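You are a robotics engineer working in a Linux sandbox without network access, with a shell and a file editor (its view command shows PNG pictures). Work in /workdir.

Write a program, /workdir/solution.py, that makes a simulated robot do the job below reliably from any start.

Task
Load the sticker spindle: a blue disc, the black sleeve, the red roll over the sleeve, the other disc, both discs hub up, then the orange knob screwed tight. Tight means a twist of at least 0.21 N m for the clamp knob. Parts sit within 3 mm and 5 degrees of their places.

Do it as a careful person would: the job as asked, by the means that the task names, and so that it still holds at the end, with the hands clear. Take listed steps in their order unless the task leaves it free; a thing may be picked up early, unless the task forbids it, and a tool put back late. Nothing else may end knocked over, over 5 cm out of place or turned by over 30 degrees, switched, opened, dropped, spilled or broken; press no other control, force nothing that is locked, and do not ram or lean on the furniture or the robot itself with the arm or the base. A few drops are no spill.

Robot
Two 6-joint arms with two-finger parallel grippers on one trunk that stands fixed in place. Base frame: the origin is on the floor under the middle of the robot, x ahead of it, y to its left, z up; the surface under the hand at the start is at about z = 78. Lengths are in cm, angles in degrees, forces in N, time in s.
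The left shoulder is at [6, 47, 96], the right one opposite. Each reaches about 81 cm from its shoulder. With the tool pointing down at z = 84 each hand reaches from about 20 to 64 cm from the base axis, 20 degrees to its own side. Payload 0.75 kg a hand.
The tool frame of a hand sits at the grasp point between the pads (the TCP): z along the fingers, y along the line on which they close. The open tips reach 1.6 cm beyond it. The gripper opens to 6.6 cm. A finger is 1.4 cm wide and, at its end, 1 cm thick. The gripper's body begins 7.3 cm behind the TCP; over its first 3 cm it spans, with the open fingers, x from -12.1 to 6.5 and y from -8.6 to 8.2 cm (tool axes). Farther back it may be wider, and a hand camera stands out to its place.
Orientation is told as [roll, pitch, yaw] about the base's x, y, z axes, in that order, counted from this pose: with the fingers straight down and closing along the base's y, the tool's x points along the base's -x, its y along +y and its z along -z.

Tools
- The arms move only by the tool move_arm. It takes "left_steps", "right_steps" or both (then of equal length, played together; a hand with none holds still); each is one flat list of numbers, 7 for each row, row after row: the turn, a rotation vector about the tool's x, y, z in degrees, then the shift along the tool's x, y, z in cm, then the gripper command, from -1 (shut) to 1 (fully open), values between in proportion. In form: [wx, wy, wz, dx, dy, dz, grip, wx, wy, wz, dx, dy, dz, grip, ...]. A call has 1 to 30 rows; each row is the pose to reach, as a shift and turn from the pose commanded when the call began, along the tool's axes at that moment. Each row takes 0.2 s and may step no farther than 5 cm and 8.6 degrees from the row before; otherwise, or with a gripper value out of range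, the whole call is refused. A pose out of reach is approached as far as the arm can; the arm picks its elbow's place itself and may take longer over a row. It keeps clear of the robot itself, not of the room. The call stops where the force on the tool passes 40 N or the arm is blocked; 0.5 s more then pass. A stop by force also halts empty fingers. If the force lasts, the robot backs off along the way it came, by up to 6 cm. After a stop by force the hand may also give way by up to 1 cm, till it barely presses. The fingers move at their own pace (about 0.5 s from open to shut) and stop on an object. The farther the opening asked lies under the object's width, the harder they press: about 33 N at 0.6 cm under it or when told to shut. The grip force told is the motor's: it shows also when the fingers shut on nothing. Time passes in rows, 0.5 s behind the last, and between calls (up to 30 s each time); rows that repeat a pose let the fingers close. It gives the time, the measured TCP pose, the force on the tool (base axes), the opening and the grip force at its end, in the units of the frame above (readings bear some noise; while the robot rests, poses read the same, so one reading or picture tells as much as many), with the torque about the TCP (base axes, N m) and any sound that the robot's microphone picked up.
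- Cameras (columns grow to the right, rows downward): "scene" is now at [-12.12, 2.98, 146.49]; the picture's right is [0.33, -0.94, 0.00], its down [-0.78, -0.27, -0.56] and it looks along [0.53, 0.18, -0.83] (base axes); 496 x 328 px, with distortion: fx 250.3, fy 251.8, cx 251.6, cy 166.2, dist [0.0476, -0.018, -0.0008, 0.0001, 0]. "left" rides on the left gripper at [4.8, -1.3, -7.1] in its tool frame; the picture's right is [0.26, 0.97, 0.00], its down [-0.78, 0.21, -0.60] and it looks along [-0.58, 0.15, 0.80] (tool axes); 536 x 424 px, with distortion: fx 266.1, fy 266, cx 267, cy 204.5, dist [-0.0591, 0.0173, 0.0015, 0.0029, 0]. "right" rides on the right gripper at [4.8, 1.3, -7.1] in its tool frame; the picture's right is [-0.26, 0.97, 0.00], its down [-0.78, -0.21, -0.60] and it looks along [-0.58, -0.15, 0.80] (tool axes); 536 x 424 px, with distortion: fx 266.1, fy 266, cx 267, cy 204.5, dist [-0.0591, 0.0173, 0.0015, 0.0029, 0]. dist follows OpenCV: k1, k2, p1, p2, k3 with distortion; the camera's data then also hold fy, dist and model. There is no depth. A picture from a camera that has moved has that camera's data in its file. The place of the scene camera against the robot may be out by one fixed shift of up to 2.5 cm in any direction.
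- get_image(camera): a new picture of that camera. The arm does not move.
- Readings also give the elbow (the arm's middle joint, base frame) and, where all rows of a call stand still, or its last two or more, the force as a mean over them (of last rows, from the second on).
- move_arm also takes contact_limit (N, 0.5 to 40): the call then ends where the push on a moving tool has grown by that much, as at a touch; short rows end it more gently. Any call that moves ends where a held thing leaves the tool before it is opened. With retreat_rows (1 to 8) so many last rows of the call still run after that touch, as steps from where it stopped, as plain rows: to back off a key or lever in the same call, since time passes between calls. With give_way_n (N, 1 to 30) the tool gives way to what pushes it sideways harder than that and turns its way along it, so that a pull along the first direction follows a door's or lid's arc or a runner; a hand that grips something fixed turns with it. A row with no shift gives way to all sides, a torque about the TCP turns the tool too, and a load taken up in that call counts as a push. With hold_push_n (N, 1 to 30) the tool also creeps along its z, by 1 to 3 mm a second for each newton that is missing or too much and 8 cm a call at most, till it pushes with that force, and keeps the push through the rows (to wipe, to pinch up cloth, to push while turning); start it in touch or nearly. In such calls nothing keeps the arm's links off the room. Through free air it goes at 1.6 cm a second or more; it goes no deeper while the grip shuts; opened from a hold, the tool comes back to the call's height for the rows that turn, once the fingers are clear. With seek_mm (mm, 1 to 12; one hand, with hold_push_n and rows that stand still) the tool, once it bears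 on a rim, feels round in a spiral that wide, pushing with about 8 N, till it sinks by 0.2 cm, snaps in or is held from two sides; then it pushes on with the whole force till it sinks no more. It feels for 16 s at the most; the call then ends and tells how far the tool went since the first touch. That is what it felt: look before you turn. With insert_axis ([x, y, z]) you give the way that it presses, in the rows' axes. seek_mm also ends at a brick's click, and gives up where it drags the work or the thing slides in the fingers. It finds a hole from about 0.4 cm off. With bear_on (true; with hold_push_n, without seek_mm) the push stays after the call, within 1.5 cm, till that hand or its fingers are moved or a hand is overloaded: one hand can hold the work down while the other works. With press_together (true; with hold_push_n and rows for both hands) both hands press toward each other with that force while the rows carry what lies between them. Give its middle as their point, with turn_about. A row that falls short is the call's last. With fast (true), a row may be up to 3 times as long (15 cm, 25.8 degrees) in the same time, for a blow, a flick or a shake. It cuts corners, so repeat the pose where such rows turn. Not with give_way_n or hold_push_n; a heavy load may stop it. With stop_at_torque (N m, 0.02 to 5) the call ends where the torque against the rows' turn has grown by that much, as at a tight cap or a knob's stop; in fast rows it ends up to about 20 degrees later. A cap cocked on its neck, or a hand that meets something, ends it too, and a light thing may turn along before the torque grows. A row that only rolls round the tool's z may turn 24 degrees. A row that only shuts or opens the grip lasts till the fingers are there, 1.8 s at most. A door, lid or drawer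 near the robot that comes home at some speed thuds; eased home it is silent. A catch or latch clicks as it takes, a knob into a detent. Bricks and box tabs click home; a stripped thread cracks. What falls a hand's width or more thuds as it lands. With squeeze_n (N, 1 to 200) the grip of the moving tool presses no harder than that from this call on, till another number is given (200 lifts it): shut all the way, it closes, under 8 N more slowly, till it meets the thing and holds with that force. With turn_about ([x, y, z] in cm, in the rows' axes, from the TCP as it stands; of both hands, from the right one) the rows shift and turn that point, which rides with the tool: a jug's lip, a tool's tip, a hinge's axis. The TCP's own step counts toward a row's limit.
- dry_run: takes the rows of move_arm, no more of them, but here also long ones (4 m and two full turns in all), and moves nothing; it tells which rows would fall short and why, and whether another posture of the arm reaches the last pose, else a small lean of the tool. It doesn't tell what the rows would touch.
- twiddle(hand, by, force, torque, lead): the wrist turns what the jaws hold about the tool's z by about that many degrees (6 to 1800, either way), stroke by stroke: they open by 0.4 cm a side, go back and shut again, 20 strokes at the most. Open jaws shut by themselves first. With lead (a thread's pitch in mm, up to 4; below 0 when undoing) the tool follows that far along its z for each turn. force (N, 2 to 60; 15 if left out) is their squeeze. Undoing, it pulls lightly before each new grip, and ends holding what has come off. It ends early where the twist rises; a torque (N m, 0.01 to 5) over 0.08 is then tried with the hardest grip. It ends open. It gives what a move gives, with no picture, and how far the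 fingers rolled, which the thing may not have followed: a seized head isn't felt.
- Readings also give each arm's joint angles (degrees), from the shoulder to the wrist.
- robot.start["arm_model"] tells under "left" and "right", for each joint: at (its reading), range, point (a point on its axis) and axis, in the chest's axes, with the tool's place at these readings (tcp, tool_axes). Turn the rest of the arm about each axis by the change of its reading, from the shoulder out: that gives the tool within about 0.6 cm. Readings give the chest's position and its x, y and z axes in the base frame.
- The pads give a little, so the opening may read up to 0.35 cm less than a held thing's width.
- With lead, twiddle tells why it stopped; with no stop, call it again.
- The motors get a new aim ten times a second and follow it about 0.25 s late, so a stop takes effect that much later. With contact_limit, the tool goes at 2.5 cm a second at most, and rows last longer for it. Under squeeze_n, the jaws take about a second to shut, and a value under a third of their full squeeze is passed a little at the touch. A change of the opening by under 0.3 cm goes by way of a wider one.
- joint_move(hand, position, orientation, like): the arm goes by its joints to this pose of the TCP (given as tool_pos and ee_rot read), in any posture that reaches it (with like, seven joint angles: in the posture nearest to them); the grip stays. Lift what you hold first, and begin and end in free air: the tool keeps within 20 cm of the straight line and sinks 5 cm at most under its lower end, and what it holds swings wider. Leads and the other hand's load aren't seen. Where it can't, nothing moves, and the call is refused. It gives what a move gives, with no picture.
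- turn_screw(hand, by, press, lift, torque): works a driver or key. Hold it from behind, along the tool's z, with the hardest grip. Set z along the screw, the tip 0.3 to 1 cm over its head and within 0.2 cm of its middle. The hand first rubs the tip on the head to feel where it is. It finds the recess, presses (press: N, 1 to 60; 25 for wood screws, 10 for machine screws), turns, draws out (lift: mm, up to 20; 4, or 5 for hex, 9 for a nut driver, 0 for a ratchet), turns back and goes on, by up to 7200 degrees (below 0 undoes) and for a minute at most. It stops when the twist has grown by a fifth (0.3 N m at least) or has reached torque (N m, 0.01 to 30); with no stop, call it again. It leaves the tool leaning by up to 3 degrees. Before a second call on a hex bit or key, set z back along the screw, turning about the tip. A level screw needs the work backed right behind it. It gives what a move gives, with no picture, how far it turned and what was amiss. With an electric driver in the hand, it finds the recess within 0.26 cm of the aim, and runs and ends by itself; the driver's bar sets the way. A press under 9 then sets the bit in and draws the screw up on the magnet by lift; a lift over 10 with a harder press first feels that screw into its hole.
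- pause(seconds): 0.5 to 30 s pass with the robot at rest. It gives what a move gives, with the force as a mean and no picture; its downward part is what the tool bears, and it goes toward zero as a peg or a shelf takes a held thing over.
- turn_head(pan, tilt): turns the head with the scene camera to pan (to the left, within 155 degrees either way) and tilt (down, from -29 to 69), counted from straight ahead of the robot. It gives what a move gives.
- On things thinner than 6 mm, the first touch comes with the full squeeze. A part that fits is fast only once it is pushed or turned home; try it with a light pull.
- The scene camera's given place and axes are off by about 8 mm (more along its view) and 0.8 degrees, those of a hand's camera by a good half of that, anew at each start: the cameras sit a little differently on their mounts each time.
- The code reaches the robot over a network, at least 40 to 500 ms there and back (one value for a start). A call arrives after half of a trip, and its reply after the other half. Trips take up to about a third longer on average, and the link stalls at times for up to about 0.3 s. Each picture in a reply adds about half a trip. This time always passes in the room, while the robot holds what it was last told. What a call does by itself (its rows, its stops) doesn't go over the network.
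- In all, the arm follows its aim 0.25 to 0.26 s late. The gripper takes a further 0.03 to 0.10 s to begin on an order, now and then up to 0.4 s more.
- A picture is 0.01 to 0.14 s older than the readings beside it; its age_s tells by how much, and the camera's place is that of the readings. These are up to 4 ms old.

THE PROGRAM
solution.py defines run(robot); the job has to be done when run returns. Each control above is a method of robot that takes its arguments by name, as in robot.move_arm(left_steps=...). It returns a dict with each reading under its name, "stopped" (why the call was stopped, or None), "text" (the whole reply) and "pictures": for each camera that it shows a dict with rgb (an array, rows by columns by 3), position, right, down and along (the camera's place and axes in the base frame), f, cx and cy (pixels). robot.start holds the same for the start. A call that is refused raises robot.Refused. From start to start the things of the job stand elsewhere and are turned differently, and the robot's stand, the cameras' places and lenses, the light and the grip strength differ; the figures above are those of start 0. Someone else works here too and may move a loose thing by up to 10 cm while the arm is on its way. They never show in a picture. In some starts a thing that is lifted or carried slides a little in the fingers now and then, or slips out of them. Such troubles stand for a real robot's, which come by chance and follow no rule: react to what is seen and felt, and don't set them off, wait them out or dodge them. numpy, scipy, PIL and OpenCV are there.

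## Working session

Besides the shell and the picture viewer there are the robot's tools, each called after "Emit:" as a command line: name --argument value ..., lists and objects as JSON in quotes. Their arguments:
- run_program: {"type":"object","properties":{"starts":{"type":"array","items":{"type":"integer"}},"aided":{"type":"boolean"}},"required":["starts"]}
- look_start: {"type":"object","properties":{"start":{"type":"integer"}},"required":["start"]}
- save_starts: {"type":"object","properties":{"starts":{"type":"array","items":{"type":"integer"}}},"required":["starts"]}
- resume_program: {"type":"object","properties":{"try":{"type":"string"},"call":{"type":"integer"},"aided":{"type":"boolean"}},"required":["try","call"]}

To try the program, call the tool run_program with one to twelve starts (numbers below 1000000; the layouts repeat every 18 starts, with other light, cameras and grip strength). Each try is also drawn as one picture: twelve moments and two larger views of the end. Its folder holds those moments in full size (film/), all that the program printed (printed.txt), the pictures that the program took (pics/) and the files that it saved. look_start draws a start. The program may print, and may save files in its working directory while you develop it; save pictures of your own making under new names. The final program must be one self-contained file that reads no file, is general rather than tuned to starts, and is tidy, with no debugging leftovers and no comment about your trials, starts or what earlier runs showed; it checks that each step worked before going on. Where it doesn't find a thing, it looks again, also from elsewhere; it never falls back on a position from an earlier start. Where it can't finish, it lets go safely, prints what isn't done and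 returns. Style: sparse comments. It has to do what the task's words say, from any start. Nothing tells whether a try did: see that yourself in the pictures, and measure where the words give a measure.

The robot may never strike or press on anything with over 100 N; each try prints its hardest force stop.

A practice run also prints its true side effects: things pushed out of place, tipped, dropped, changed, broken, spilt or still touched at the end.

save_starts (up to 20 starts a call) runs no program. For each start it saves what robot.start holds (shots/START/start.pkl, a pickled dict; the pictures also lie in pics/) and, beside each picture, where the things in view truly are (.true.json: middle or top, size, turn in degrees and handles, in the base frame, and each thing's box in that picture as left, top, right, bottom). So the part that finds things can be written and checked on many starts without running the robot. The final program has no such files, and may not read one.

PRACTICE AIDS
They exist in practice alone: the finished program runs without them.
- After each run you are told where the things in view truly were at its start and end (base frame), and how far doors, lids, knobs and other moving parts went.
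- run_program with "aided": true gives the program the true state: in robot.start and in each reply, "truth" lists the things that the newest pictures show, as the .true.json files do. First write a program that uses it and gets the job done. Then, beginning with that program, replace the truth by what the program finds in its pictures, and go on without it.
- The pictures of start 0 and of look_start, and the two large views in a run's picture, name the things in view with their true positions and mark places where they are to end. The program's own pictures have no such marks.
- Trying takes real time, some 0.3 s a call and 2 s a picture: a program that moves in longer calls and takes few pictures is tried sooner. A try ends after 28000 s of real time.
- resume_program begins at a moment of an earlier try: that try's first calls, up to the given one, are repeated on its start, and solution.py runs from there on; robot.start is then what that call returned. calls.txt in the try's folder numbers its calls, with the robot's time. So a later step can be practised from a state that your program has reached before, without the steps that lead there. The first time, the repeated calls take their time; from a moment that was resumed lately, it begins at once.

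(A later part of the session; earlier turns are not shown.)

Emit:
run_program --starts '[9,14,5,7]'

```text
start 9: the program ran to its end; ended at 506 s after 301 calls; force stops 0; side effects: none; picture: runs/013_start9/film.png
truly, at the start (base frame, cm): guide disc middle [42.5, 18.4, 78.9], turned 27.0 degrees; core sleeve middle [39.9, -2.8, 80.2], turned 101.0 degrees; sticker roll middle [53.1, -4.8, 80.8], turned -95.0 degrees; guide disc middle [56.7, 20.0, 78.9], turned -5.0 degrees; clamp knob middle [38.8, -12.9, 78.9], turned 73.0 degrees; parcel scale tare button middle [62.6, -10.0, 84.4], slid to -0.0 (shut 0.0, open 0.2)
truly, at the end (base frame, cm): guide disc middle [47.2, 7.4, 80.3], turned 22.0 degrees; sticker roll middle [47.3, 7.4, 82.6], turned -84.0 degrees; guide disc middle [47.2, 7.4, 86.5], turned -21.0 degrees; clamp knob middle [47.2, 7.5, 88.3], turned 27.0 degrees
truly, parts that move: parcel scale tare button slides from 0 (shut) to 2 (open) mm: -0 at the start, -0 to -0 on the way, -0 at the end; mode dial turns from -40 (shut) to 40 (open) degrees: -40 at the start, -40 to -40 on the way, -40 at the end; undo key slides from 0 (shut) to 3 (open) mm: -0 at the start, -0 to -0 on the way, -0 at the end; feed key slides from 0 (shut) to 3 (open) mm: -0 at the start, -0 to -0 on the way, -0 at the end; print key slides from 0 (shut) to 3 (open) mm: -0 at the start, -0 to -0 on the way, -0 at the end
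the commanded pose is now the measured one ['the left tool went since the first touch: [-0.01, 0.27, -0.83]', 'stopped in row 3 (left hand): it sank and bears again, or is held from two sides; the commanded pose is now the measured one']
[201 327]   felt [0.08 0.07 9.87]
[202 327] in hand knob q 0.85 cover 0.88 [0.74 0.01 2.77] [ 0.  0. -0.] [ 0.08  1.12 -0.01] gap 2.63
[203 327] in hand knob q 0.83 cover 0.88 [0.74 0.02 2.77] [ 0.02 -0.   -0.01] [ 0.05  1.04 -0.  ] gap 2.63
[208 334]   left disc fitted q 0.93 cover 0.39 [-0.04  0.04  0.14]
[208 334]   left disc fitted q 0.88 cover 1.00 [-0.03  0.   -0.01]
[208 334]   left knob fitted q 1.00 cover 1.00 [-0.05  0.08 -0.15]
[208 334] seat knob [0.   0.   9.77]
[210 338]   left disc fitted q 1.00 cover 0.40 [-0.03 -0.01  0.08]
[210 338]   left disc fitted q 0.79 cover 1.00 [ 0.01 -0.01 -0.03]
[210 338]   left knob fitted q 1.00 cover 1.00 [ 0.06  0.06 -0.01]
[210 338] seat knob [0.   0.   9.84]
[218 353] STOP stopped in row 6 (left hand): the torque grew by the amount asked; the commanded pose is now the measured one ['stopped in row 6 (left hand): the torque grew by the amount asked; the commanded pose is now the measured one']
[218 353] stroke 71 level 9.82 twist 0.016 2.64 [ 0.59  0.52 11.73]
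[243 382] cinch [ 0.04  0.07  0.12  0.01  0.14  0.09  0.05  0.08  0.11  0.11  0.08  0.1   0.07  0.08  0.04  0.03  0.05  0.04 -0.01  0.01  0.03  0.01  0.03 -0.  ] 0.04
[250 396] stroke 319 level 9.73 twist 0.044 2.64 [-0.01  0.02 11.58]
[256 410] stroke 319 level 9.64 twist -0.002 2.73 [ 0.02 -0.01 11.39]
[260 424] stroke 319 level 9.55 twist 0.056 2.67 [ 0.06 -0.01 11.62]
[267 439] stroke 318 level 9.47 twist 0.019 2.74 [ 0.05  0.04 11.38]
[273 456] stroke 319 level 9.38 twist 0.014 2.68 [-0.03  0.04 11.37]
[279 470] stroke 319 level 9.35 twist 0.027 2.7 [ 0.03  0.   11.18]
[281 472] cinch [0.01] 0.03
[287 486] STOP stopped in row 9 (left hand): the torque grew by the amount asked; the commanded pose is now the measured one ['stopped in row 9 (left hand): the torque grew by the amount asked; the commanded pose is now the measured one']
[287 486] stroke 130 level 9.35 twist -0.140 2.72 [ 0.25 -0.05 11.1 ]
[295 495] cinch [0.18 0.19 0.21 0.14 0.24 0.26 0.36] 0.03
[300 502]   left disc fitted q 1.00 cover 0.37 [-0.03  0.03  0.07]
[300 502]   left disc fitted q 0.89 cover 0.98 [ 0.02 -0.01 -0.05]
[300 502]   left knob fitted q 0.98 cover 1.00 [-0.04  0.08 -0.04]
[300 502] seat knob [0.   0.   9.16]
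The spindle is loaded.

start 14: the program ran to its end; ended at 426 s after 242 calls; force stops 0; side effects: none; picture: runs/013_start14/film.png
truly, at the start (base frame, cm): guide disc middle [46.2, 22.7, 78.9], turned 69.0 degrees; core sleeve middle [37.1, 22.9, 80.2], turned 141.0 degrees; sticker roll middle [53.3, -4.8, 80.8], turned 79.0 degrees; guide disc middle [56.1, 35.3, 78.9], turned -164.0 degrees; clamp knob middle [56.1, 21.6, 78.9], turned 145.0 degrees; parcel scale tare button middle [62.6, -5.0, 84.4], slid to -0.0 (shut 0.0, open 0.2)
truly, at the end (base frame, cm): guide disc middle [47.2, 12.5, 80.3], turned 61.0 degrees; sticker roll middle [47.2, 12.6, 82.6], turned 92.0 degrees; guide disc middle [47.2, 12.5, 86.5], turned 162.0 degrees; clamp knob middle [47.2, 12.5, 88.3], turned 107.0 degrees
truly, parts that move: parcel scale tare button slides from 0 (shut) to 2 (open) mm: -0 at the start, -0 to -0 on the way, -0 at the end; undo key slides from 0 (shut) to 3 (open) mm: -0 at the start, -0 to -0 on the way, -0 at the end; mode dial turns from -40 (shut) to 40 (open) degrees: -40 at the start, -40 to -40 on the way, -40 at the end; print key slides from 0 (shut) to 3 (open) mm: -0 at the start, -0 to -0 on the way, -0 at the end; terminal power switch turns from -12 (shut) to 12 (open) degrees: 12 at the start, 12 to 12 on the way, 12 at the end; feed key slides from 0 (shut) to 3 (open) mm: -0 at the start, -0 to -0 on the way, -0 at the end
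  0.03 -0.11]
[148 240] seat disc [0.   0.   7.48]
[148 240] route knob 0.02 left [  0.   -11.85 -39.87] None
[150 243]   left knob loose q 0.97 cover 1.00 [ 0.06  0.   -0.17]
[152 247]   left knob loose q 0.95 cover 1.00 [ 0.12 -0.03 -0.27]
[155 251] in hand knob q 0.88 cover 1.00 [-0.06  0.08  2.7 ] [-0.09  0.06  0.24] [0.32 2.9  0.  ] gap 4.74
[158 254] in hand knob q 0.84 cover 0.92 [-0.09  0.04  2.68] [ 0.05  0.04 -0.02] [0.5  2.92 0.  ] gap 2.69
[161 259] in hand knob q 0.80 cover 0.90 [-0.14  0.07  2.7 ] [0.03 0.02 0.02] [-0.25  1.62  0.  ] gap 2.61
[167 266] in hand knob q 0.80 cover 0.92 [-0.1   0.05  2.7 ] [ 0.08 -0.01 -0.  ] [0.27 2.69 0.  ] gap 2.61
[167 266]   hover [ 0.01  0.16 11.31]
[168 268]   lower 10.20 [-0.1   0.11 10.49] [5.7, -5.3, 13.4] None
[169 270]   lower 10.20 [-0.01  0.03 10.49] [-8.5, 7.1, 5.0] None
[170 288] STOP None ['the left tool went since the first touch: [0.02, -0.01, -0.07]']
[170 288]   felt [ 0.25 -0.14  9.6 ]
[171 288] in hand knob q 0.85 cover 0.90 [-0.    0.05  2.62] [ 0.17 -0.01 -0.08] [0.17 5.5  0.01] gap 2.62
[172 288] in hand knob q 0.83 cover 0.88 [0.04 0.04 2.54] [ 0.04 -0.01 -0.08] [ 0.05 -0.7  -0.  ] gap 2.62
[178 295]   left disc fitted q 0.89 cover 1.00 [-0.04 -0.04  0.03]
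[178 295]   left disc fitted q 0.97 cover 0.35 [-0.04  0.02  0.  ]
[178 295]   left knob fitted q 1.00 cover 1.00 [-0.02 -0.03 -0.17]
[178 295] seat knob [0.   0.   9.85]
[185 312] stroke 319 level 9.76 twist 0.080 2.7 [-0.04 -0.08 11.83]
[191 326] stroke 319 level 9.68 twist 0.040 2.65 [-0.09 -0.07 11.53]
[197 340] stroke 319 level 9.59 twist 0.049 2.65 [ 0.02 -0.09 11.43]
[204 355] stroke 318 level 9.50 twist 0.041 2.69 [-0.02 -0.1  11.34]
[211 371] stroke 318 level 9.41 twist 0.001 2.62 [-0.21 -0.02 11.41]
[217 385] stroke 319 level 9.35 twist 0.022 2.71 [ 0.   -0.07 11.31]
[220 388] cinch [-0.   -0.01] 0.04
[227 402] STOP stopped in row 17 (left hand): the torque grew by the amount asked; the commanded pose is now the measured one ['stopped in row 17 (left hand): the torque grew by the amount asked; the commanded pose is now the measured one']
[227 402] stroke 233 level 9.35 twist -0.090 2.72 [ 0.05 -0.02 11.32]
[236 412] cinch [0.07 0.14 0.15 0.16 0.17 0.23 0.28 0.37] 0.04
[241 421]   left disc fitted q 0.95 cover 0.97 [-0.05 -0.05  0.06]
[241 421]   left disc fitted q 0.97 cover 0.35 [-0.03  0.    0.01]
[241 421]   left knob fitted q 1.00 cover 1.00 [ 0.   -0.05 -0.13]
[241 421] seat knob [0.   0.   9.27]
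The spindle is loaded.

start 5: the program ran to its end; ended at 456 s after 269 calls; force stops 0; side effects: none; picture: runs/013_start5/film.png
truly, at the start (base frame, cm): guide disc middle [26.7, -9.3, 78.9], turned -38.0 degrees; core sleeve middle [44.4, -27.2, 80.2], turned 21.0 degrees; sticker roll middle [30.3, -24.3, 80.8], turned 146.0 degrees; guide disc middle [32.2, 15.1, 78.9], turned -163.0 degrees; clamp knob middle [45.5, -13.4, 78.9], turned -155.0 degrees; parcel scale tare button middle [52.6, -30.0, 84.4], slid to -0.0 (shut 0.0, open 0.2)
truly, at the end (base frame, cm): guide disc middle [37.2, -12.5, 80.3], turned -36.0 degrees; core sleeve middle [37.2, -12.5, 83.4], turned 61.0 degrees; sticker roll middle [37.2, -12.5, 82.6], turned 151.0 degrees; guide disc middle [37.2, -12.5, 86.5], turned -147.0 degrees; clamp knob middle [37.2, -12.5, 88.3], turned 87.0 degrees; parcel scale tare button middle [52.6, -30.0, 84.4], slid to -0.0 (shut 0.0, open 0.2)
truly, parts that move: parcel scale tare button slides from 0 (shut) to 2 (open) mm: -0 at the start, -0 to -0 on the way, -0 at the end; feed key slides from 0 (shut) to 3 (open) mm: -0 at the start, -0 to -0 on the way, -0 at the end
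5 cover 0.58 [-0.04  0.03  0.  ]
[190 301]   right knob loose q 0.90 cover 1.00 [-0.    0.1  -0.24]
[192 305]   right disc fitted q 1.00 cover 0.25 [ 0.16 -0.13  0.02]
[192 305]   right disc fitted q 0.94 cover 0.40 [ 0.12 -0.06  0.05]
[192 305]   right knob loose q 0.90 cover 1.00 [-0.01  0.12 -0.22]
[195 308] in hand knob q 0.82 cover 1.00 [ 0.17 -0.1   2.64] [ 0.02 -0.1   0.09] [-0.16  2.42  0.01] gap 4.81
[198 313] in hand knob q 0.83 cover 0.90 [ 0.1  -0.07  2.56] [ 0.   -0.07 -0.1 ] [-0.14  1.52  0.  ] gap 2.7
[201 320] in hand knob q 0.81 cover 0.90 [ 0.18 -0.06  2.48] [ 0.12  0.01 -0.09] [0.09 2.04 0.  ] gap 2.7
[203 321] in hand knob q 0.80 cover 0.93 [ 0.08 -0.09  2.66] [-0.04 -0.03  0.17] [-0.3   2.13  0.01] gap 2.7
[204 321] in hand knob q 0.84 cover 0.92 [ 0.09 -0.09  2.62] [ 0.06  0.   -0.05] [-0.01  1.72  0.  ] gap 2.7
[204 321]   hover [ 0.07  0.01 11.22]
[205 324]   lower 10.20 [ 0.06  0.18 10.54] [0.6, 0.7, 12.3] None
[206 325]   lower 10.20 [ 0.15  0.05 10.  ] [3.1, 3.8, 4.2] None
[207 325] in hand knob q 0.80 cover 0.92 [ 0.1  -0.08  2.61] [ 0.06  0.01 -0.03] [-0.2   1.9   0.01] gap 2.7
[208 325] in hand knob q 0.80 cover 0.93 [ 0.09 -0.08  2.64] [0.04 0.   0.02] [-0.34  2.26  0.01] gap 2.7
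[213 333]   right disc fitted q 0.97 cover 0.35 [ 0.02 -0.04  0.02]
[213 333]   right disc fitted q 0.85 cover 1.00 [ 0.03  0.01 -0.06]
[213 333]   right knob fitted q 1.00 cover 1.00 [ 0.02  0.01 -0.14]
[213 333] seat knob [0.   0.   9.94]
[220 349] stroke 319 level 9.85 twist 0.041 2.69 [ 0.05  0.12 11.82]
[227 364] stroke 319 level 9.76 twist 0.051 2.75 [ 0.03  0.12 11.7 ]
[233 379] stroke 318 level 9.67 twist -0.005 2.65 [ 0.04  0.14 11.7 ]
[239 392] stroke 319 level 9.58 twist 0.039 2.69 [ 0.01 -0.01 11.64]
[246 408] stroke 318 level 9.50 twist 0.057 2.7 [ 0.02  0.05 11.4 ]
[252 423] stroke 319 level 9.41 twist 0.023 2.67 [ 0.02  0.09 11.76]
[259 438] STOP stopped in row 18 (right hand): the torque grew by the amount asked; the commanded pose is now the measured one ['stopped in row 18 (right hand): the torque grew by the amount asked; the commanded pose is now the measured one']
[259 438] stroke 274 level 9.35 twist -0.210 2.67 [-0.01  0.15 11.53]
[263 443] cinch [0.21 0.25 0.33] 0.04
[268 453]   right disc fitted q 0.97 cover 0.35 [ 0.01 -0.02  0.02]
[268 453]   right disc fitted q 0.90 cover 0.94 [ 0.02  0.03 -0.08]
[268 453]   right knob fitted q 1.00 cover 1.00 [ 0.    0.02 -0.05]
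[268 453] seat knob [0.   0.   9.33]
The spindle is loaded.

start 7: the program ran to its end; ended at 474 s after 240 calls; force stops 0; side effects: none; picture: runs/013_start7/film.png
truly, at the start (base frame, cm): guide disc middle [34.9, 5.0, 78.9], turned 94.0 degrees; core sleeve middle [34.1, -6.7, 80.2], turned -99.0 degrees; sticker roll middle [39.0, -24.3, 80.8], turned -37.0 degrees; guide disc middle [50.5, 10.1, 78.9], turned -58.0 degrees; clamp knob middle [50.2, -9.3, 78.9], turned 38.0 degrees; parcel scale tare button middle [57.6, -25.0, 84.4], slid to -0.0 (shut 0.0, open 0.2)
truly, at the end (base frame, cm): guide disc middle [42.3, -7.5, 80.3], turned 81.0 degrees; sticker roll middle [42.3, -7.4, 82.6], turned -27.0 degrees; guide disc middle [42.2, -7.6, 86.5], turned -74.0 degrees; clamp knob middle [42.2, -7.5, 88.3], turned -79.0 degrees; parcel scale tare button middle [57.6, -25.0, 84.4], slid to -0.0 (shut 0.0, open 0.2)
truly, parts that move: parcel scale tare button slides from 0 (shut) to 2 (open) mm: -0 at the start, -0 to -0 on the way, -0 at the end; mode dial turns from -40 (shut) to 40 (open) degrees: -40 at the start, -40 to -40 on the way, -40 at the end; undo key slides from 0 (shut) to 3 (open) mm: -0 at the start, -0 to -0 on the way, -0 at the end; feed key slides from 0 (shut) to 3 (open) mm: -0 at the start, -0 to -0 on the way, -0 at the end; print key slides from 0 (shut) to 3 (open) mm: -0 at the start, -0 to -0 on the way, -0 at the end
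over 0.53 [ 0.11 -0.08  0.01]
[154 293]   right knob loose q 0.95 cover 1.00 [ 0.03  0.07 -0.2 ]
[159 301] in hand knob q 0.83 cover 1.00 [ 0.04 -0.04  2.18] [ 0.02 -0.02  0.1 ] [-0.56  1.67  0.01] gap 4.8
[162 305] in hand knob q 0.88 cover 0.80 [-0.03 -0.03  2.24] [-0.02 -0.03  0.05] [-0.44  1.02  0.  ] gap 2.62
[166 314] in hand knob q 0.92 cover 0.80 [-0.01 -0.06  2.28] [ 0.05 -0.01  0.03] [0.02 1.9  0.  ] gap 2.62
[168 316] in hand knob q 0.92 cover 0.80 [-0.01 -0.07  2.29] [ 0.06 -0.01  0.  ] [ 0.25  2.16 -0.  ] gap 2.62
[168 316]   hover [-0.05  0.04 11.32]
[169 319]   lower 10.20 [ 0.05  0.05 10.42] [2.8, 2.4, 3.0] None
[170 320]   lower 10.20 [ 0.03  0.08 10.26] [0.3, 2.3, 2.8] None
[171 320] in hand knob q 0.88 cover 0.82 [-0.01 -0.06  2.3 ] [ 0.05 -0.    0.  ] [0.01 2.15 0.  ] gap 2.62
[172 320] in hand knob q 0.90 cover 0.80 [-0.02 -0.06  2.3 ] [ 0.05 -0.   -0.01] [0.08 1.92 0.  ] gap 2.62
[177 328]   right disc fitted q 0.97 cover 0.34 [ 0.01 -0.02  0.02]
[177 328]   right disc fitted q 0.73 cover 1.00 [-0.07 -0.08  0.05]
[177 328]   right knob fitted q 0.97 cover 1.00 [-0.07  0.   -0.13]
[177 328] seat knob [0.   0.   9.78]
[179 332]   right disc fitted q 0.94 cover 0.35 [ 0.02 -0.06  0.03]
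[179 332]   right disc fitted q 0.83 cover 1.00 [-0.04 -0.07  0.01]
[179 332]   right knob fitted q 1.00 cover 1.00 [-0.07  0.02  0.04]
[179 332] seat knob [0.   0.   9.85]
[185 350] stroke 319 level 9.76 twist 0.045 2.71 [-0.02  0.05 11.83]
[192 367] stroke 319 level 9.68 twist 0.038 2.67 [-0.04 -0.03 11.18]
[198 382] stroke 319 level 9.59 twist 0.036 2.68 [-0.02  0.03 11.56]
[204 397] stroke 319 level 9.50 twist 0.029 2.68 [-0.04 -0.01 11.37]
[210 412] stroke 319 level 9.41 twist 0.032 2.65 [-0.03  0.05 11.35]
[217 430] stroke 319 level 9.35 twist 0.032 2.73 [-0.08 -0.05 11.44]
[220 434] cinch [0.01 0.01] 0.03622421329964416
[227 450] STOP stopped in row 17 (right hand): the torque grew by the amount asked; the commanded pose is now the measured one ['stopped in row 17 (right hand): the torque grew by the amount asked; the commanded pose is now the measured one']
[227 450] stroke 244 level 9.35 twist -0.136 2.7 [-0.15  0.14 11.25]
[234 460] cinch [0.14 0.22 0.2  0.19 0.3  0.34] 0.03622421329964416
[239 470]   right disc fitted q 0.97 cover 0.34 [ 0.05 -0.03  0.03]
[239 470]   right disc fitted q 0.76 cover 0.98 [-0.01 -0.06  0.05]
[239 470]   right knob fitted q 0.97 cover 1.00 [-0.02  0.02 -0.04]
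[239 470] seat knob [0.  0.  9.3]
The spindle is loaded.
```

```bash
cd /workdir && ls && wc -l src/*.py dev/*.py && cat dev/mk.sh && cat src/a_geom.py src/b_vision.py
```

```text
__pycache__
dev
pics
runs
shots
solution.py
src
start0
   106 src/a_geom.py
   169 src/b_vision.py
   196 src/c_fit.py
   157 src/d_arm.py
   109 src/e_plan.py
   522 src/f_job.py
   112 dev/ba.py
    44 dev/ba2.py
    91 dev/base.py
    32 dev/devtools.py
    17 dev/e1.py
    29 dev/e2.py
    32 dev/e3.py
    22 dev/e4.py
    23 dev/e5.py
    26 dev/fing.py
    53 dev/fing2.py
    38 dev/fing3.py
    23 dev/fr.py
    25 dev/kinfit.py
    10 dev/mont.py
    13 dev/mont2.py
     8 dev/sheet.py
    16 dev/show.py
    35 dev/t1.py
    21 dev/tdet.py
     6 dev/up.py
    23 dev/vis0.py
    29 dev/x1.py
    13 dev/x2.py
  2000 total
#!/bin/bash
cd /workdir; cat src/[a-f]_*.py $1 dev/devtools.py > solution.py; python -m py_compile solution.py
"""Loads the sticker spindle: disc, sleeve, roll, disc, knob.

The arms read their own pose only roughly, so every hand picture also refines a model of each
arm's joint offsets and camera mount. Lengths are in cm, angles in radians unless stated.
"""
import cv2
import numpy as np
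from scipy.ndimage import map_coordinates
from scipy.spatial.transform import Rotation

HANDS = ('left', 'right')
JOINTS = [0, 1, 3, 4, 5, 6]
UP = np.array([0., 0., 1.])
DOWNWARD = np.diag([-1., 1., -1.])
TABLE = 78.
DEG = np.pi / 180


class Trouble(Exception):
    """A step did not work."""


def turn(vector):
    return cv2.Rodrigues(np.asarray(vector, float))[0]


def turn_vector(matrix):
    return Rotation.from_matrix(matrix).as_rotvec()


def skew(v):
    return np.array([[0, -v[2], v[1]], [v[2], 0, -v[0]], [-v[1], v[0], 0.]])


def unit(v):
    return v / np.linalg.norm(v, axis=-1, keepdims=True)


def norm(v):
    return float(np.linalg.norm(v))


def ramp(x, zero, one):
    return np.clip((x - zero) / (one - zero), 0, 1)


def align(a, b):
    """The least turn that takes direction a to direction b."""
    axis = np.cross(a, b)
    if norm(axis) < 1e-9:
        return np.eye(3) if a @ b > 0 else np.diag([1., -1., -1.])
    return turn(unit(axis) * np.arctan2(norm(axis), a @ b))


def tool_axes(yaw, lean=0.):
    """Fingers down and closing level; a positive lean points them toward the yaw's heading."""
    return turn([0, 0, yaw]) @ turn([0, -lean, 0]) @ DOWNWARD


def tool_reading(reply, hand):
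    axes = Rotation.from_euler('xyz', reply[hand + '_ee_rot'], degrees=True).as_matrix() @ DOWNWARD
    return np.array(reply[hand + '_tool_pos'], float), axes


class Chain:
    """Kinematics of one arm."""

    def __init__(self, start, hand):
        model = start['arm_model'][hand]
        origin, chest = np.array(start['chest position']), np.array(start['chest axes']).T
        self.zero = np.array(model['at'])[JOINTS] * DEG
        self.limits = np.array(model['range'])[JOINTS] * DEG
        self.points = np.array(model['point'])[JOINTS] @ chest.T + origin
        self.axes = unit(np.array(model['axis'])[JOINTS] @ chest.T)
        self.tcp = chest @ model['tcp'] + origin
        self.tool = turn(turn_vector(chest @ np.array(model['tool_axes']).T))
        self.shoulder = self.points[1]
        self.hand_length = norm(self.points[4] - self.tcp)
        self.span = norm(self.points[2] - self.shoulder) + norm(self.points[4] - self.points[2])

    def forward(self, q):
        R, t, points, axes = np.eye(3), np.zeros(3), [], []
        for axis, point, angle in zip(self.axes, self.points, q - self.zero):
            points.append(R @ point + t)
            axes.append(R @ axis)
            step = turn(axis * angle)
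            t, R = t + R @ (point - step @ point), R @ step
        p, axes = R @ self.tcp + t, np.array(axes)
        return p, R @ self.tool, np.vstack([np.cross(axes, p - np.array(points)).T, axes.T])

    def inverse(self, p, R, q):
        for _ in range(40):
            p_now, R_now, J = self.forward(q)
            error = np.r_[p - p_now, turn_vector(R @ R_now.T)]
            if np.abs(error).max() < 1e-5:
                break
            step = np.linalg.solve(J.T @ J + 1e-7 * np.eye(6), J.T @ error)
            q = q + step * min(1, .3 / np.abs(step).max())
        return q

    def slack(self, p, R):
        """How much farther the wrist could get from the shoulder."""
        return self.span - 1.1 - norm(p - self.hand_length * R[:, 2] - self.shoulder)

    def heading(self, p):
        return np.arctan2(p[1] - self.shoulder[1], p[0] - self.shoulder[0])


# ---------------------------------------------------------------- pictures

WOOD = np.array([130., 88., 20.])
BLUE, COOL, ORANGE = (-1, 0, 1), (-.15, 0, 1), (1, -1.4, 0)
LIGHT, DARK, CREAM, BRASS = (.33, .34, .33), (-.5, -.4, -.1), (0, .5, .5), (-.6, 1, 0)

# solid: cylinders (radius, bottom, top); edges: (which part of a circle, radius, height, contrast)
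SHAPES = {
    'disc': dict(solid=[(4., 0, .4), (1.2, 0, 1.8)],
                 edges=[('far', 4., .4, BLUE), ('near', 4., 0, BLUE), ('all', .53, 1.8, DARK),
                        ('near', 1.2, 1.8, LIGHT)]),
    'sleeve': dict(solid=[(1.2, 0, 4.4)],
                   edges=[('far', 1.19, 4.4, DARK), ('near', 1.19, 0, DARK),
                          ('side', 1.19, (.2, 4.2), DARK), ('all', .52, 4.4, DARK)]),
    'roll': dict(solid=[(2.8, 0, 5.6)],
                 edges=[('far', 2.8, 5.6, CREAM), ('near', 2.8, 5.3, CREAM), ('all', 1.41, 5.6, DARK)]),
    'knob': dict(solid=[(1.35, .65, 1.8)],
                 edges=[('far', 1.35, 1.8, ORANGE), ('near', 1.35, .65, ORANGE), ('all', .46, 1.8, BRASS)]),
    'spindle': dict(solid=[(4.4, 0, .85), (.5, 0, 10.75)],
                    edges=[('far', 4.4, .85, COOL), ('near', 4.4, 0, COOL), ('near', 1.79, 1.35, LIGHT)]),
}


def radius(kind):
    return SHAPES[kind]['solid'][0][0]


def height(kind):
    return SHAPES[kind]['solid'][-1][2]


def finger_corners(gap, side):
    corners = np.array([(1.05, -.06, 1.7), (-.15, -.06, 1.7), (1.05, .35, 1.7), (-.15, .35, 1.7),
                        (-2.5, .55, -5), (2.15, .55, -4), (2.25, 2.75, -4), (-2.5, 2.75, -5)])
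    return (corners + [0, gap / 2, 0]) * [1, side, 1]


def block_corners(gap, side):
    return np.array([(x, side * (gap / 2 + y), z) for x in (-2.5, 2.4) for y in (-.1, 4.) for z in (-4.1, -6.)])


class View:
    """One picture, its colours scaled so that the table's wood always looks the same."""

    def __init__(self, picture):
        self.p = np.array(picture['position'], float)
        self.R = turn(turn_vector(np.array([picture['right'], picture['down'], picture['along']], float).T))
        self.focal = np.array([picture['f'], picture.get('fy', picture['f'])])
        self.centre = np.array([picture['cx'], picture['cy']])
        self.dist = picture.get('dist', [0] * 5)
        self.raw = np.asarray(picture['rgb'], np.float32)[..., :3]
        self.size = np.array(self.raw.shape[1::-1])
        self.blind = np.zeros(self.raw.shape[:2], np.uint8)
        self.maps = {}
        r, g, b = self.raw[::3, ::3].reshape(-1, 3).T
        wood = (r > 1.15 * g) & (r < 2. * g) & (b < .5 * g) & (g > 18)
        gain = WOOD[:2] / [np.median(r[wood]), np.median(g[wood])] if wood.sum() > 300 else np.ones(2)
        self.rgb = self.raw * np.float32([gain[0], gain[1], gain[1]])

    def pixels(self, X):
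        """Pixels of points given in the camera's own axes."""
        z = np.maximum(X[..., 2], .05)
        x, y = np.clip(X[..., 0] / z, -2.5, 2.5), np.clip(X[..., 1] / z, -2.5, 2.5)
        k1, k2, p1, p2, k3 = self.dist
        r2 = np.minimum(x * x + y * y, 2.2)
        scale = 1 + r2 * (k1 + r2 * (k2 + r2 * k3))
        return np.stack([x * scale + 2 * p1 * x * y + p2 * (r2 + 2 * x * x),
                         y * scale + 2 * p2 * x * y + p1 * (r2 + 2 * y * y)], -1) * self.focal + self.centre

    def project(self, X):
        return self.pixels((X - self.p) @ self.R)

    def cells(self, uv):
        ij = np.clip(np.rint(uv).astype(int), 0, self.size - 1)
        return ij[..., 1], ij[..., 0]

    def shows(self, uv):
        return ((uv > 3) & (uv < self.size - 4)).all(-1) & (self.blind[self.cells(uv)] == 0)

    def mask(self, points):
        hull = cv2.convexHull(np.rint(self.project(points)).astype(np.int32))
        cv2.fillConvexPoly(self.blind, hull, 1)

    def colour(self, name):
        """How much each pixel looks like the named colour, from 0 to 1."""
        if not self.maps:
            r, g, b = cv2.GaussianBlur(self.rgb, (0, 0), .7).transpose(2, 0, 1) + 6
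            warm, cool = r / g, b / g
            neutral = ramp(cool, .5, .75) * ramp(b / r, 1.65, 1.35) * ramp(warm, 1.45, 1.25)
            self.maps = dict(
                wood=ramp(cool, .62, .45) * ramp(warm, 1.1, 1.25) * ramp(warm, 1.9, 1.7) * ramp(g, 28, 45),
                blue=ramp(b / r, 1.35, 1.8) * ramp(b, 45, 80),
                orange=ramp(warm + .9 * np.clip(cool - .4, 0, .35), 1.58, 1.85) * ramp(r, 110, 165) * ramp(g, 50, 75),
                red=ramp(warm, 1.7, 2.3) * ramp(cool, .55, .8),
                cream=ramp(g, 115, 150) * ramp(cool, .5, .65) * ramp(cool, 1.15, 1.) * ramp(warm, 1.4, 1.25),
                grey=neutral * ramp(g, 135, 105) * ramp(g, 22, 38),
                black=ramp(g, 68, 50) * ramp(cool, .4, .65) * ramp(r, 90, 62),
                bright=ramp(g, 115, 150))
        return self.maps[name]


def ring(r, z, count):
    a = np.arange(count) * 2 * np.pi / count
    return np.c_[r * np.cos(a), r * np.sin(a), np.full(count, z)]


def patches(kind, toward):
    """Where an upright thing has which colour, and where that colour has to end.

    toward: the level direction to the camera for each candidate place."""
    across = np.cross(UP, toward)

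    def wall(r, angles, heights):
        return np.stack([r * np.cos(a) * toward + r * np.sin(a) * across + z * UP
                         for a in angles for z in heights], 1)

    if kind == 'disc':
        return [('blue', np.vstack([ring(2.4, .4, 8), ring(3.4, .4, 16)]))], [('blue', ring(4.7, .2, 16))]
    if kind == 'spindle':
        return ([('grey', np.vstack([ring(2.4, .8, 8), ring(3.7, .8, 16)]))],
                [('grey', ring(5.3, .4, 18)), ('black', ring(5.3, .4, 18))])
    if kind == 'knob':
        return [('orange', ring(.85, 1.7, 10))], [('orange', ring(2.2, 1.2, 12)), ('red', ring(2.2, 1.2, 12))]
    if kind == 'roll':
        return [('cream', ring(2.1, 5.6, 14))], [('cream', ring(3.6, 5.6, 14)), ('cream', ring(.6, 5.6, 4))]
    beside = wall(1.9, (-1.57, 1.57), (.5, 2.2, 4.))
    ends = np.concatenate([wall(2., (-.6, 0, .6), (0,)), wall(2., (2.5, 3.14, 3.8), (4.4,))], 1)
    body = np.concatenate([wall(.8, (-1.2, 0, 1.2), (.3, 1.6, 3., 4.4)), wall(.7, (2.4, 3.9), (4.4,))], 1)
    return [('black', body)], [('black', beside), ('black', ends)]


def likeness(view, kind, places):
    """For each place, how well the picture fits an upright thing of that kind standing there."""
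    inner, outer = patches(kind, unit((view.p - places) * [1, 1, 0] + 1e-6))
    score = np.ones(len(places))
    for groups, wanted in ((inner, True), (outer, False)):
        for colour, offsets in groups:
            uv = view.project(places[:, None] + offsets)
            shown = view.shows(uv)
            share = (view.colour(colour)[view.cells(uv)] * shown).sum(1) / np.maximum(shown.sum(1), 1)
            score *= (share if wanted else 1 - share) * ramp(shown.mean(1), .2, .6)
    if kind in ('sleeve', 'spindle'):
        uv = view.project(places[:, None] + ring(radius(kind) + 1.6, 0, 20))
        shown = view.shows(uv)
        score *= ramp((view.colour('wood')[view.cells(uv)] * shown).sum(1) / np.maximum(shown.sum(1), 1), .1, .5)
    return score


def candidates(view, kind, middle, reach, least=.3):
    """The best places for a thing within reach of a point, as (score, place), best first."""
    pitch = .25 if radius(kind) < 2 else .4
    line = np.arange(-reach, reach + pitch, pitch)
    places = middle + np.stack(np.broadcast_arrays(line[:, None], line, 0.), -1).reshape(-1, 3)
    colour, offsets = patches(kind, np.array([[1., 0, 0]]))[0][0]
    probe = offsets.reshape(-1, 3)[::4] * ([0, 0, 1] if kind == 'sleeve' else 1)
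    places = places[view.colour(colour)[view.cells(view.project(places[:, None] + probe))].mean(1) > .2]
    places = places[np.linalg.norm(places - middle, axis=1) <= reach]
    if not len(places):
        return []
    score, found = likeness(view, kind, places), []
    while len(found) < 4 and score.max() > least:
        best = score.argmax()
        apart = np.linalg.norm(places - places[best], axis=1)
        top = (apart < 1.) & (score > .93 * score[best])
        found.append((score[best], places[top].mean(0)))
        score[apart < 1.7 * radius(kind)] = 0
    return found
```

```bash
cd /workdir && cat src/c_fit.py
```

```text
# ---------------------------------------------------------------- fitting outlines

PIVOT = {'disc': .6, 'sleeve': 2.8, 'roll': 5.6, 'knob': 1.6, 'spindle': .8}


def hidden(points, eye, foot, axes, kind):
    """Which points a thing hides from the eye."""
    start, ray = (points - foot) @ axes, (eye - points) @ axes
    rise = np.where(np.abs(ray[:, 2]) < 1e-6, 1e-6, ray[:, 2])
    out = np.zeros(len(points), bool)
    for r, bottom, top in SHAPES[kind]['solid']:
        t0, t1 = np.sort(np.clip((np.array([[bottom + .02], [top - .02]]) - start[:, 2]) / rise, 0, 1), 0)
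        t = np.clip(-(start[:, :2] * ray[:, :2]).sum(1) / ((ray[:, :2] ** 2).sum(1) + 1e-9), t0, t1)
        out |= (t1 > t0) & (np.linalg.norm(start[:, :2] + t[:, None] * ray[:, :2], axis=1) < r - .03)
    return out


def round_outline(kind, eye, threaded):
    """Edge points of a thing in its own axes, with outward and tangent directions and contrasts."""
    facing, distance, rows = np.arctan2(eye[1], eye[0]), np.hypot(eye[0], eye[1]), []
    for part, r, z, contrast in SHAPES[kind]['edges']:
        half = np.arccos(min(r / max(distance, 1e-6), 1))
        s = np.linspace(0, 1, 120 if r > 2 else 48, endpoint=False)[1::2]
        if part == 'side':
            a, z = np.repeat([-half, half], 8), np.tile(np.linspace(*z, 8), 2)
        else:
            a = {'far': half + s * 2 * (np.pi - half), 'near': (2 * s[::2] - 1) * half * .9, 'all': s * 2 * np.pi}[part]
        if threaded and .5 < r < .6 or part in ('near', 'side') and half < .2 and contrast is not LIGHT:
            continue
        out = np.c_[np.cos(a + facing), np.sin(a + facing), 0 * a]
        along = np.tile(UP, (len(a), 1)) if part == 'side' else np.cross(UP, out)
        points = r * out + np.outer(z + 0 * a, UP)
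        rows.append(np.stack([points, out, along, np.tile(contrast, (len(a), 1))], 1))
    rows = np.concatenate(rows)
    return rows[~hidden(rows[:, 0], eye, np.zeros(3), np.eye(3), kind)]


def finger_outline(gap):
    rows = []
    for side in (-1, 1):
        for a, b, out, s in (((.94, -.01, 1.6), (-.04, -.01, 1.6), (0, -1, .3), np.linspace(.2, .8, 6)),
                             ((-.04, -.01, 1.6), (-2.41, .65, -5), (-1, -1, 0), np.linspace(.04, .97, 24)),
                             ((.94, .185, 1.6), (2.07, 2.61, -4), (.5, 1, 1), np.linspace(.04, .75, 24))):
            a, b = np.array(a), np.array(b)
            for f in s:
                row = np.array([a + f * (b - a) + [0, gap / 2, 0], unit(np.array(out)), unit(b - a)])
                rows.append(np.vstack([row * [1, side, 1], DARK]))
    return np.array(rows)


def edge_frames(view, points, out, along):
    uv = view.project(points)
    tangent = unit(view.project(points + .01 * along) - uv + 1e-12)
    normal = tangent[:, ::-1] * [1, -1]
    outward = ((view.project(points + .01 * out) - uv) * normal).sum(1)
    return uv, tangent, normal * np.where(outward < 0, -1, 1)[:, None]


def sample(view, uv, contrast):
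    values = [map_coordinates(view.rgb[..., k], [uv[..., 1], uv[..., 0]], order=1, mode='nearest') for k in range(3)]
    return np.einsum('k...n,nk->...n', np.array(values), contrast)


def edge_search(view, uv, tangent, normal, contrast, span):
    """Where the contrast drops most along each normal, and whether it drops at all."""
    s = np.arange(-span - 1, span + 1.01, .25)
    spots = uv + s[:, None, None] * normal + np.array([-1., 0, 1])[:, None, None, None] * tangent
    profile = sample(view, spots, contrast).mean(0).T
    drop, s = profile[:, :-8] - profile[:, 8:], s[4:-4]
    best = np.argmax(drop * np.exp(-.5 * (s / span) ** 2), 1)
    peak = drop[np.arange(len(uv)), best]
    weight = np.maximum(drop - .5 * peak[:, None], 0) * (np.abs(s - s[best][:, None]) < 2.6)
    offset = (weight * s).sum(1) / (weight.sum(1) + 1e-9)
    return offset, (peak > 4) & (best > 0) & (best < len(s) - 1)


class Fit:
    """A rigid outline laid on the edges of one picture; small motions are taken about its pivot."""

    def __init__(self, view, outline, origin, axes, pivot, spread, spans, screens=(), masked=True):
        self.eye, self.eye_axes = view.p.copy(), view.R.copy()
        centre, self.axes = origin + pivot * axes[:, 2], axes
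        prior, moved = np.diag(np.array(spread, float) ** -2), np.zeros(6)
        for span in spans:
            rows = outline((view.p - centre) @ self.axes + pivot * UP)
            local, (out, along) = rows[:, 0] - pivot * UP, rows[:, 1:3].swapaxes(0, 1) @ self.axes.T
            points = centre + local @ self.axes.T
            uv, tangent, normal = edge_frames(view, points, out, along)
            shown = view.shows(uv) if masked else ((uv > 3) & (uv < view.size - 4)).all(1)
            for screen in screens:
                shown &= ~hidden(points, view.p, *screen)
            offset, clear = edge_search(view, uv, tangent, normal, rows[:, 3], span)
            target, used = uv + offset[:, None] * normal, shown & clear
            for _ in range(3):
                arms = local @ self.axes.T
                uv = view.project(centre + arms)
                slope = np.stack([((view.project(centre + arms + 1e-3 * e) - uv) * normal).sum(1) * 1e3
                                  for e in np.eye(3)], 1)
                J = np.hstack([slope, np.cross(arms, slope)])
                miss = ((uv - target) * normal).sum(1)
                weight = used / (1 + (miss / (span / 4)) ** 2)
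                self.information, pull = J.T @ (J * weight[:, None]), J.T @ (miss * weight)
                trust = prior * (span / 2) ** 2
                step = -np.linalg.solve(self.information + trust, pull + trust @ moved)
                moved, centre, self.axes = moved + step, centre + step[:3], turn(step[3:]) @ self.axes
        self.pull = pull + self.information @ step
        self.centre, self.origin, self.axis = centre, centre - pivot * self.axes[:, 2], self.axes[:, 2]
        self.matched = int((used & (np.abs(miss) < 1.1)).sum())
        self.cover = shown.mean()
        self.quality = self.matched / max(shown.sum(), 12)
        self.points, self.target, self.used = uv, target, used

    def as_measurement(self, depth_share, tilt):
        """The correction that the edges alone ask for, and a matrix that whitens errors."""
        covariance = np.linalg.inv(self.information + np.diag([1e-2] * 3 + [1.] * 3))
        shift = -covariance @ self.pull
        ray = self.centre - self.eye
        covariance[:3, :3] += np.eye(3) * (.012 + .001 * norm(ray)) ** 2 + np.outer(ray, ray) * depth_share ** 2
        covariance[3:, 3:] += np.eye(3) * tilt ** 2
        return shift, np.linalg.cholesky(np.linalg.inv(covariance)).T


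def fit_thing(view, kind, foot, axes, spread, spans=(8, 5, 3, 3), screens=(), threaded=False):
    return Fit(view, lambda eye: round_outline(kind, eye, threaded), foot, axes, PIVOT[kind], spread, spans, screens)


def fit_fingers(view, p, R, gap):
    """The open fingers in a hand picture, whose camera may sit some millimetres off its given place."""
    rows = finger_outline(gap)
    shifts = np.stack(np.meshgrid(np.arange(-.9, .91, .06), np.arange(-.9, .91, .06), [-.5, 0, .5]), -1).reshape(-1, 3)
    shifts = shifts @ view.R.T
    points, out, along = p + rows[:, 0] @ R.T, rows[:, 1] @ R.T, rows[:, 2] @ R.T
    normal = edge_frames(view, points, out, along)[2]
    uv = view.project(points + shifts[:, None])
    drop = sample(view, uv - 3 * normal, rows[:, 3]) - sample(view, uv + 3 * normal, rows[:, 3])
    best = shifts[np.clip(drop, -10, 25).mean(1).argmax()]
    return Fit(view, lambda eye: rows, p + best, R, 0., [.3] * 3 + [.6 * DEG] * 3, (8, 5, 3, 3), masked=False)


# ---------------------------------------------------------------- calibration

ARM_SPREAD = np.r_[[2.5 * DEG] * 6, [.6 * DEG] * 3, [.4] * 3, [.5 * DEG] * 3]
SAGGING = [1, 2, 4]


class Survey:
    """Least squares over all sightings: joint offsets, sag, camera mounts, places and heights."""

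    def __init__(self):
        self.x, self.prior, self.spread = np.zeros(0), np.zeros(0), np.zeros(0)
        self.sightings = []

    def add(self, values, spread):
        first = len(self.x)
        self.x, self.prior = np.r_[self.x, values], np.r_[self.prior, values]
        self.spread = np.r_[self.spread, spread + np.zeros(len(values))]
        return np.arange(first, len(self.x))

    def errors(self, sighting, cameras):
        arm, q, fit, place, shift, whiten = sighting
        if id(q) not in cameras:
            cameras[id(q)] = arm.camera(q)
        p, R, twist, tool_p, tool_R = cameras[id(q)]
        frame, J = fit.eye_axes @ R.T, np.zeros((6, len(self.x)))
        if place is None:
            centre, axes, twist = tool_p, tool_R, twist * (np.arange(15) >= 9)
            lean = turn_vector(frame @ axes @ fit.axes.T)
        else:
            index, pivot = place
            centre, lean = self.x[index] + pivot * UP, np.cross(fit.axis, frame @ UP)
            J[:3, index] = frame
        J[:3, arm.index] = frame @ (skew(centre - p) @ twist[3:] - twist[:3])
        J[3:, arm.index] = -frame @ twist[3:]
        error = np.r_[fit.eye + frame @ (centre - p) - fit.centre, lean] - shift
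        return whiten @ error, whiten @ J

    def solve(self):
        for scale in (30., 10., 4., 3., 3.):
            H, cameras = np.diag(self.spread ** -2), {}
            pull = (self.x - self.prior) / self.spread ** 2
            for sighting in self.sightings:
                error, J = self.errors(sighting, cameras)
                weight = 1 / (1 + error @ error / scale ** 2)
                H, pull = H + weight * J.T @ J, pull + weight * J.T @ error
            self.x = self.x - np.linalg.solve(H, pull)
        self.covariance = np.linalg.inv(H)

    def surprise(self, sighting):
        """How many standard deviations a new sighting lies from what is known so far."""
        error, J = self.errors(sighting, {})
        covariance = np.diag(self.spread ** 2)
        known = len(self.covariance)
        covariance[:known, :known] = self.covariance
        return float(np.sqrt(error @ np.linalg.solve(np.eye(6) + J @ covariance @ J.T, error)))
```

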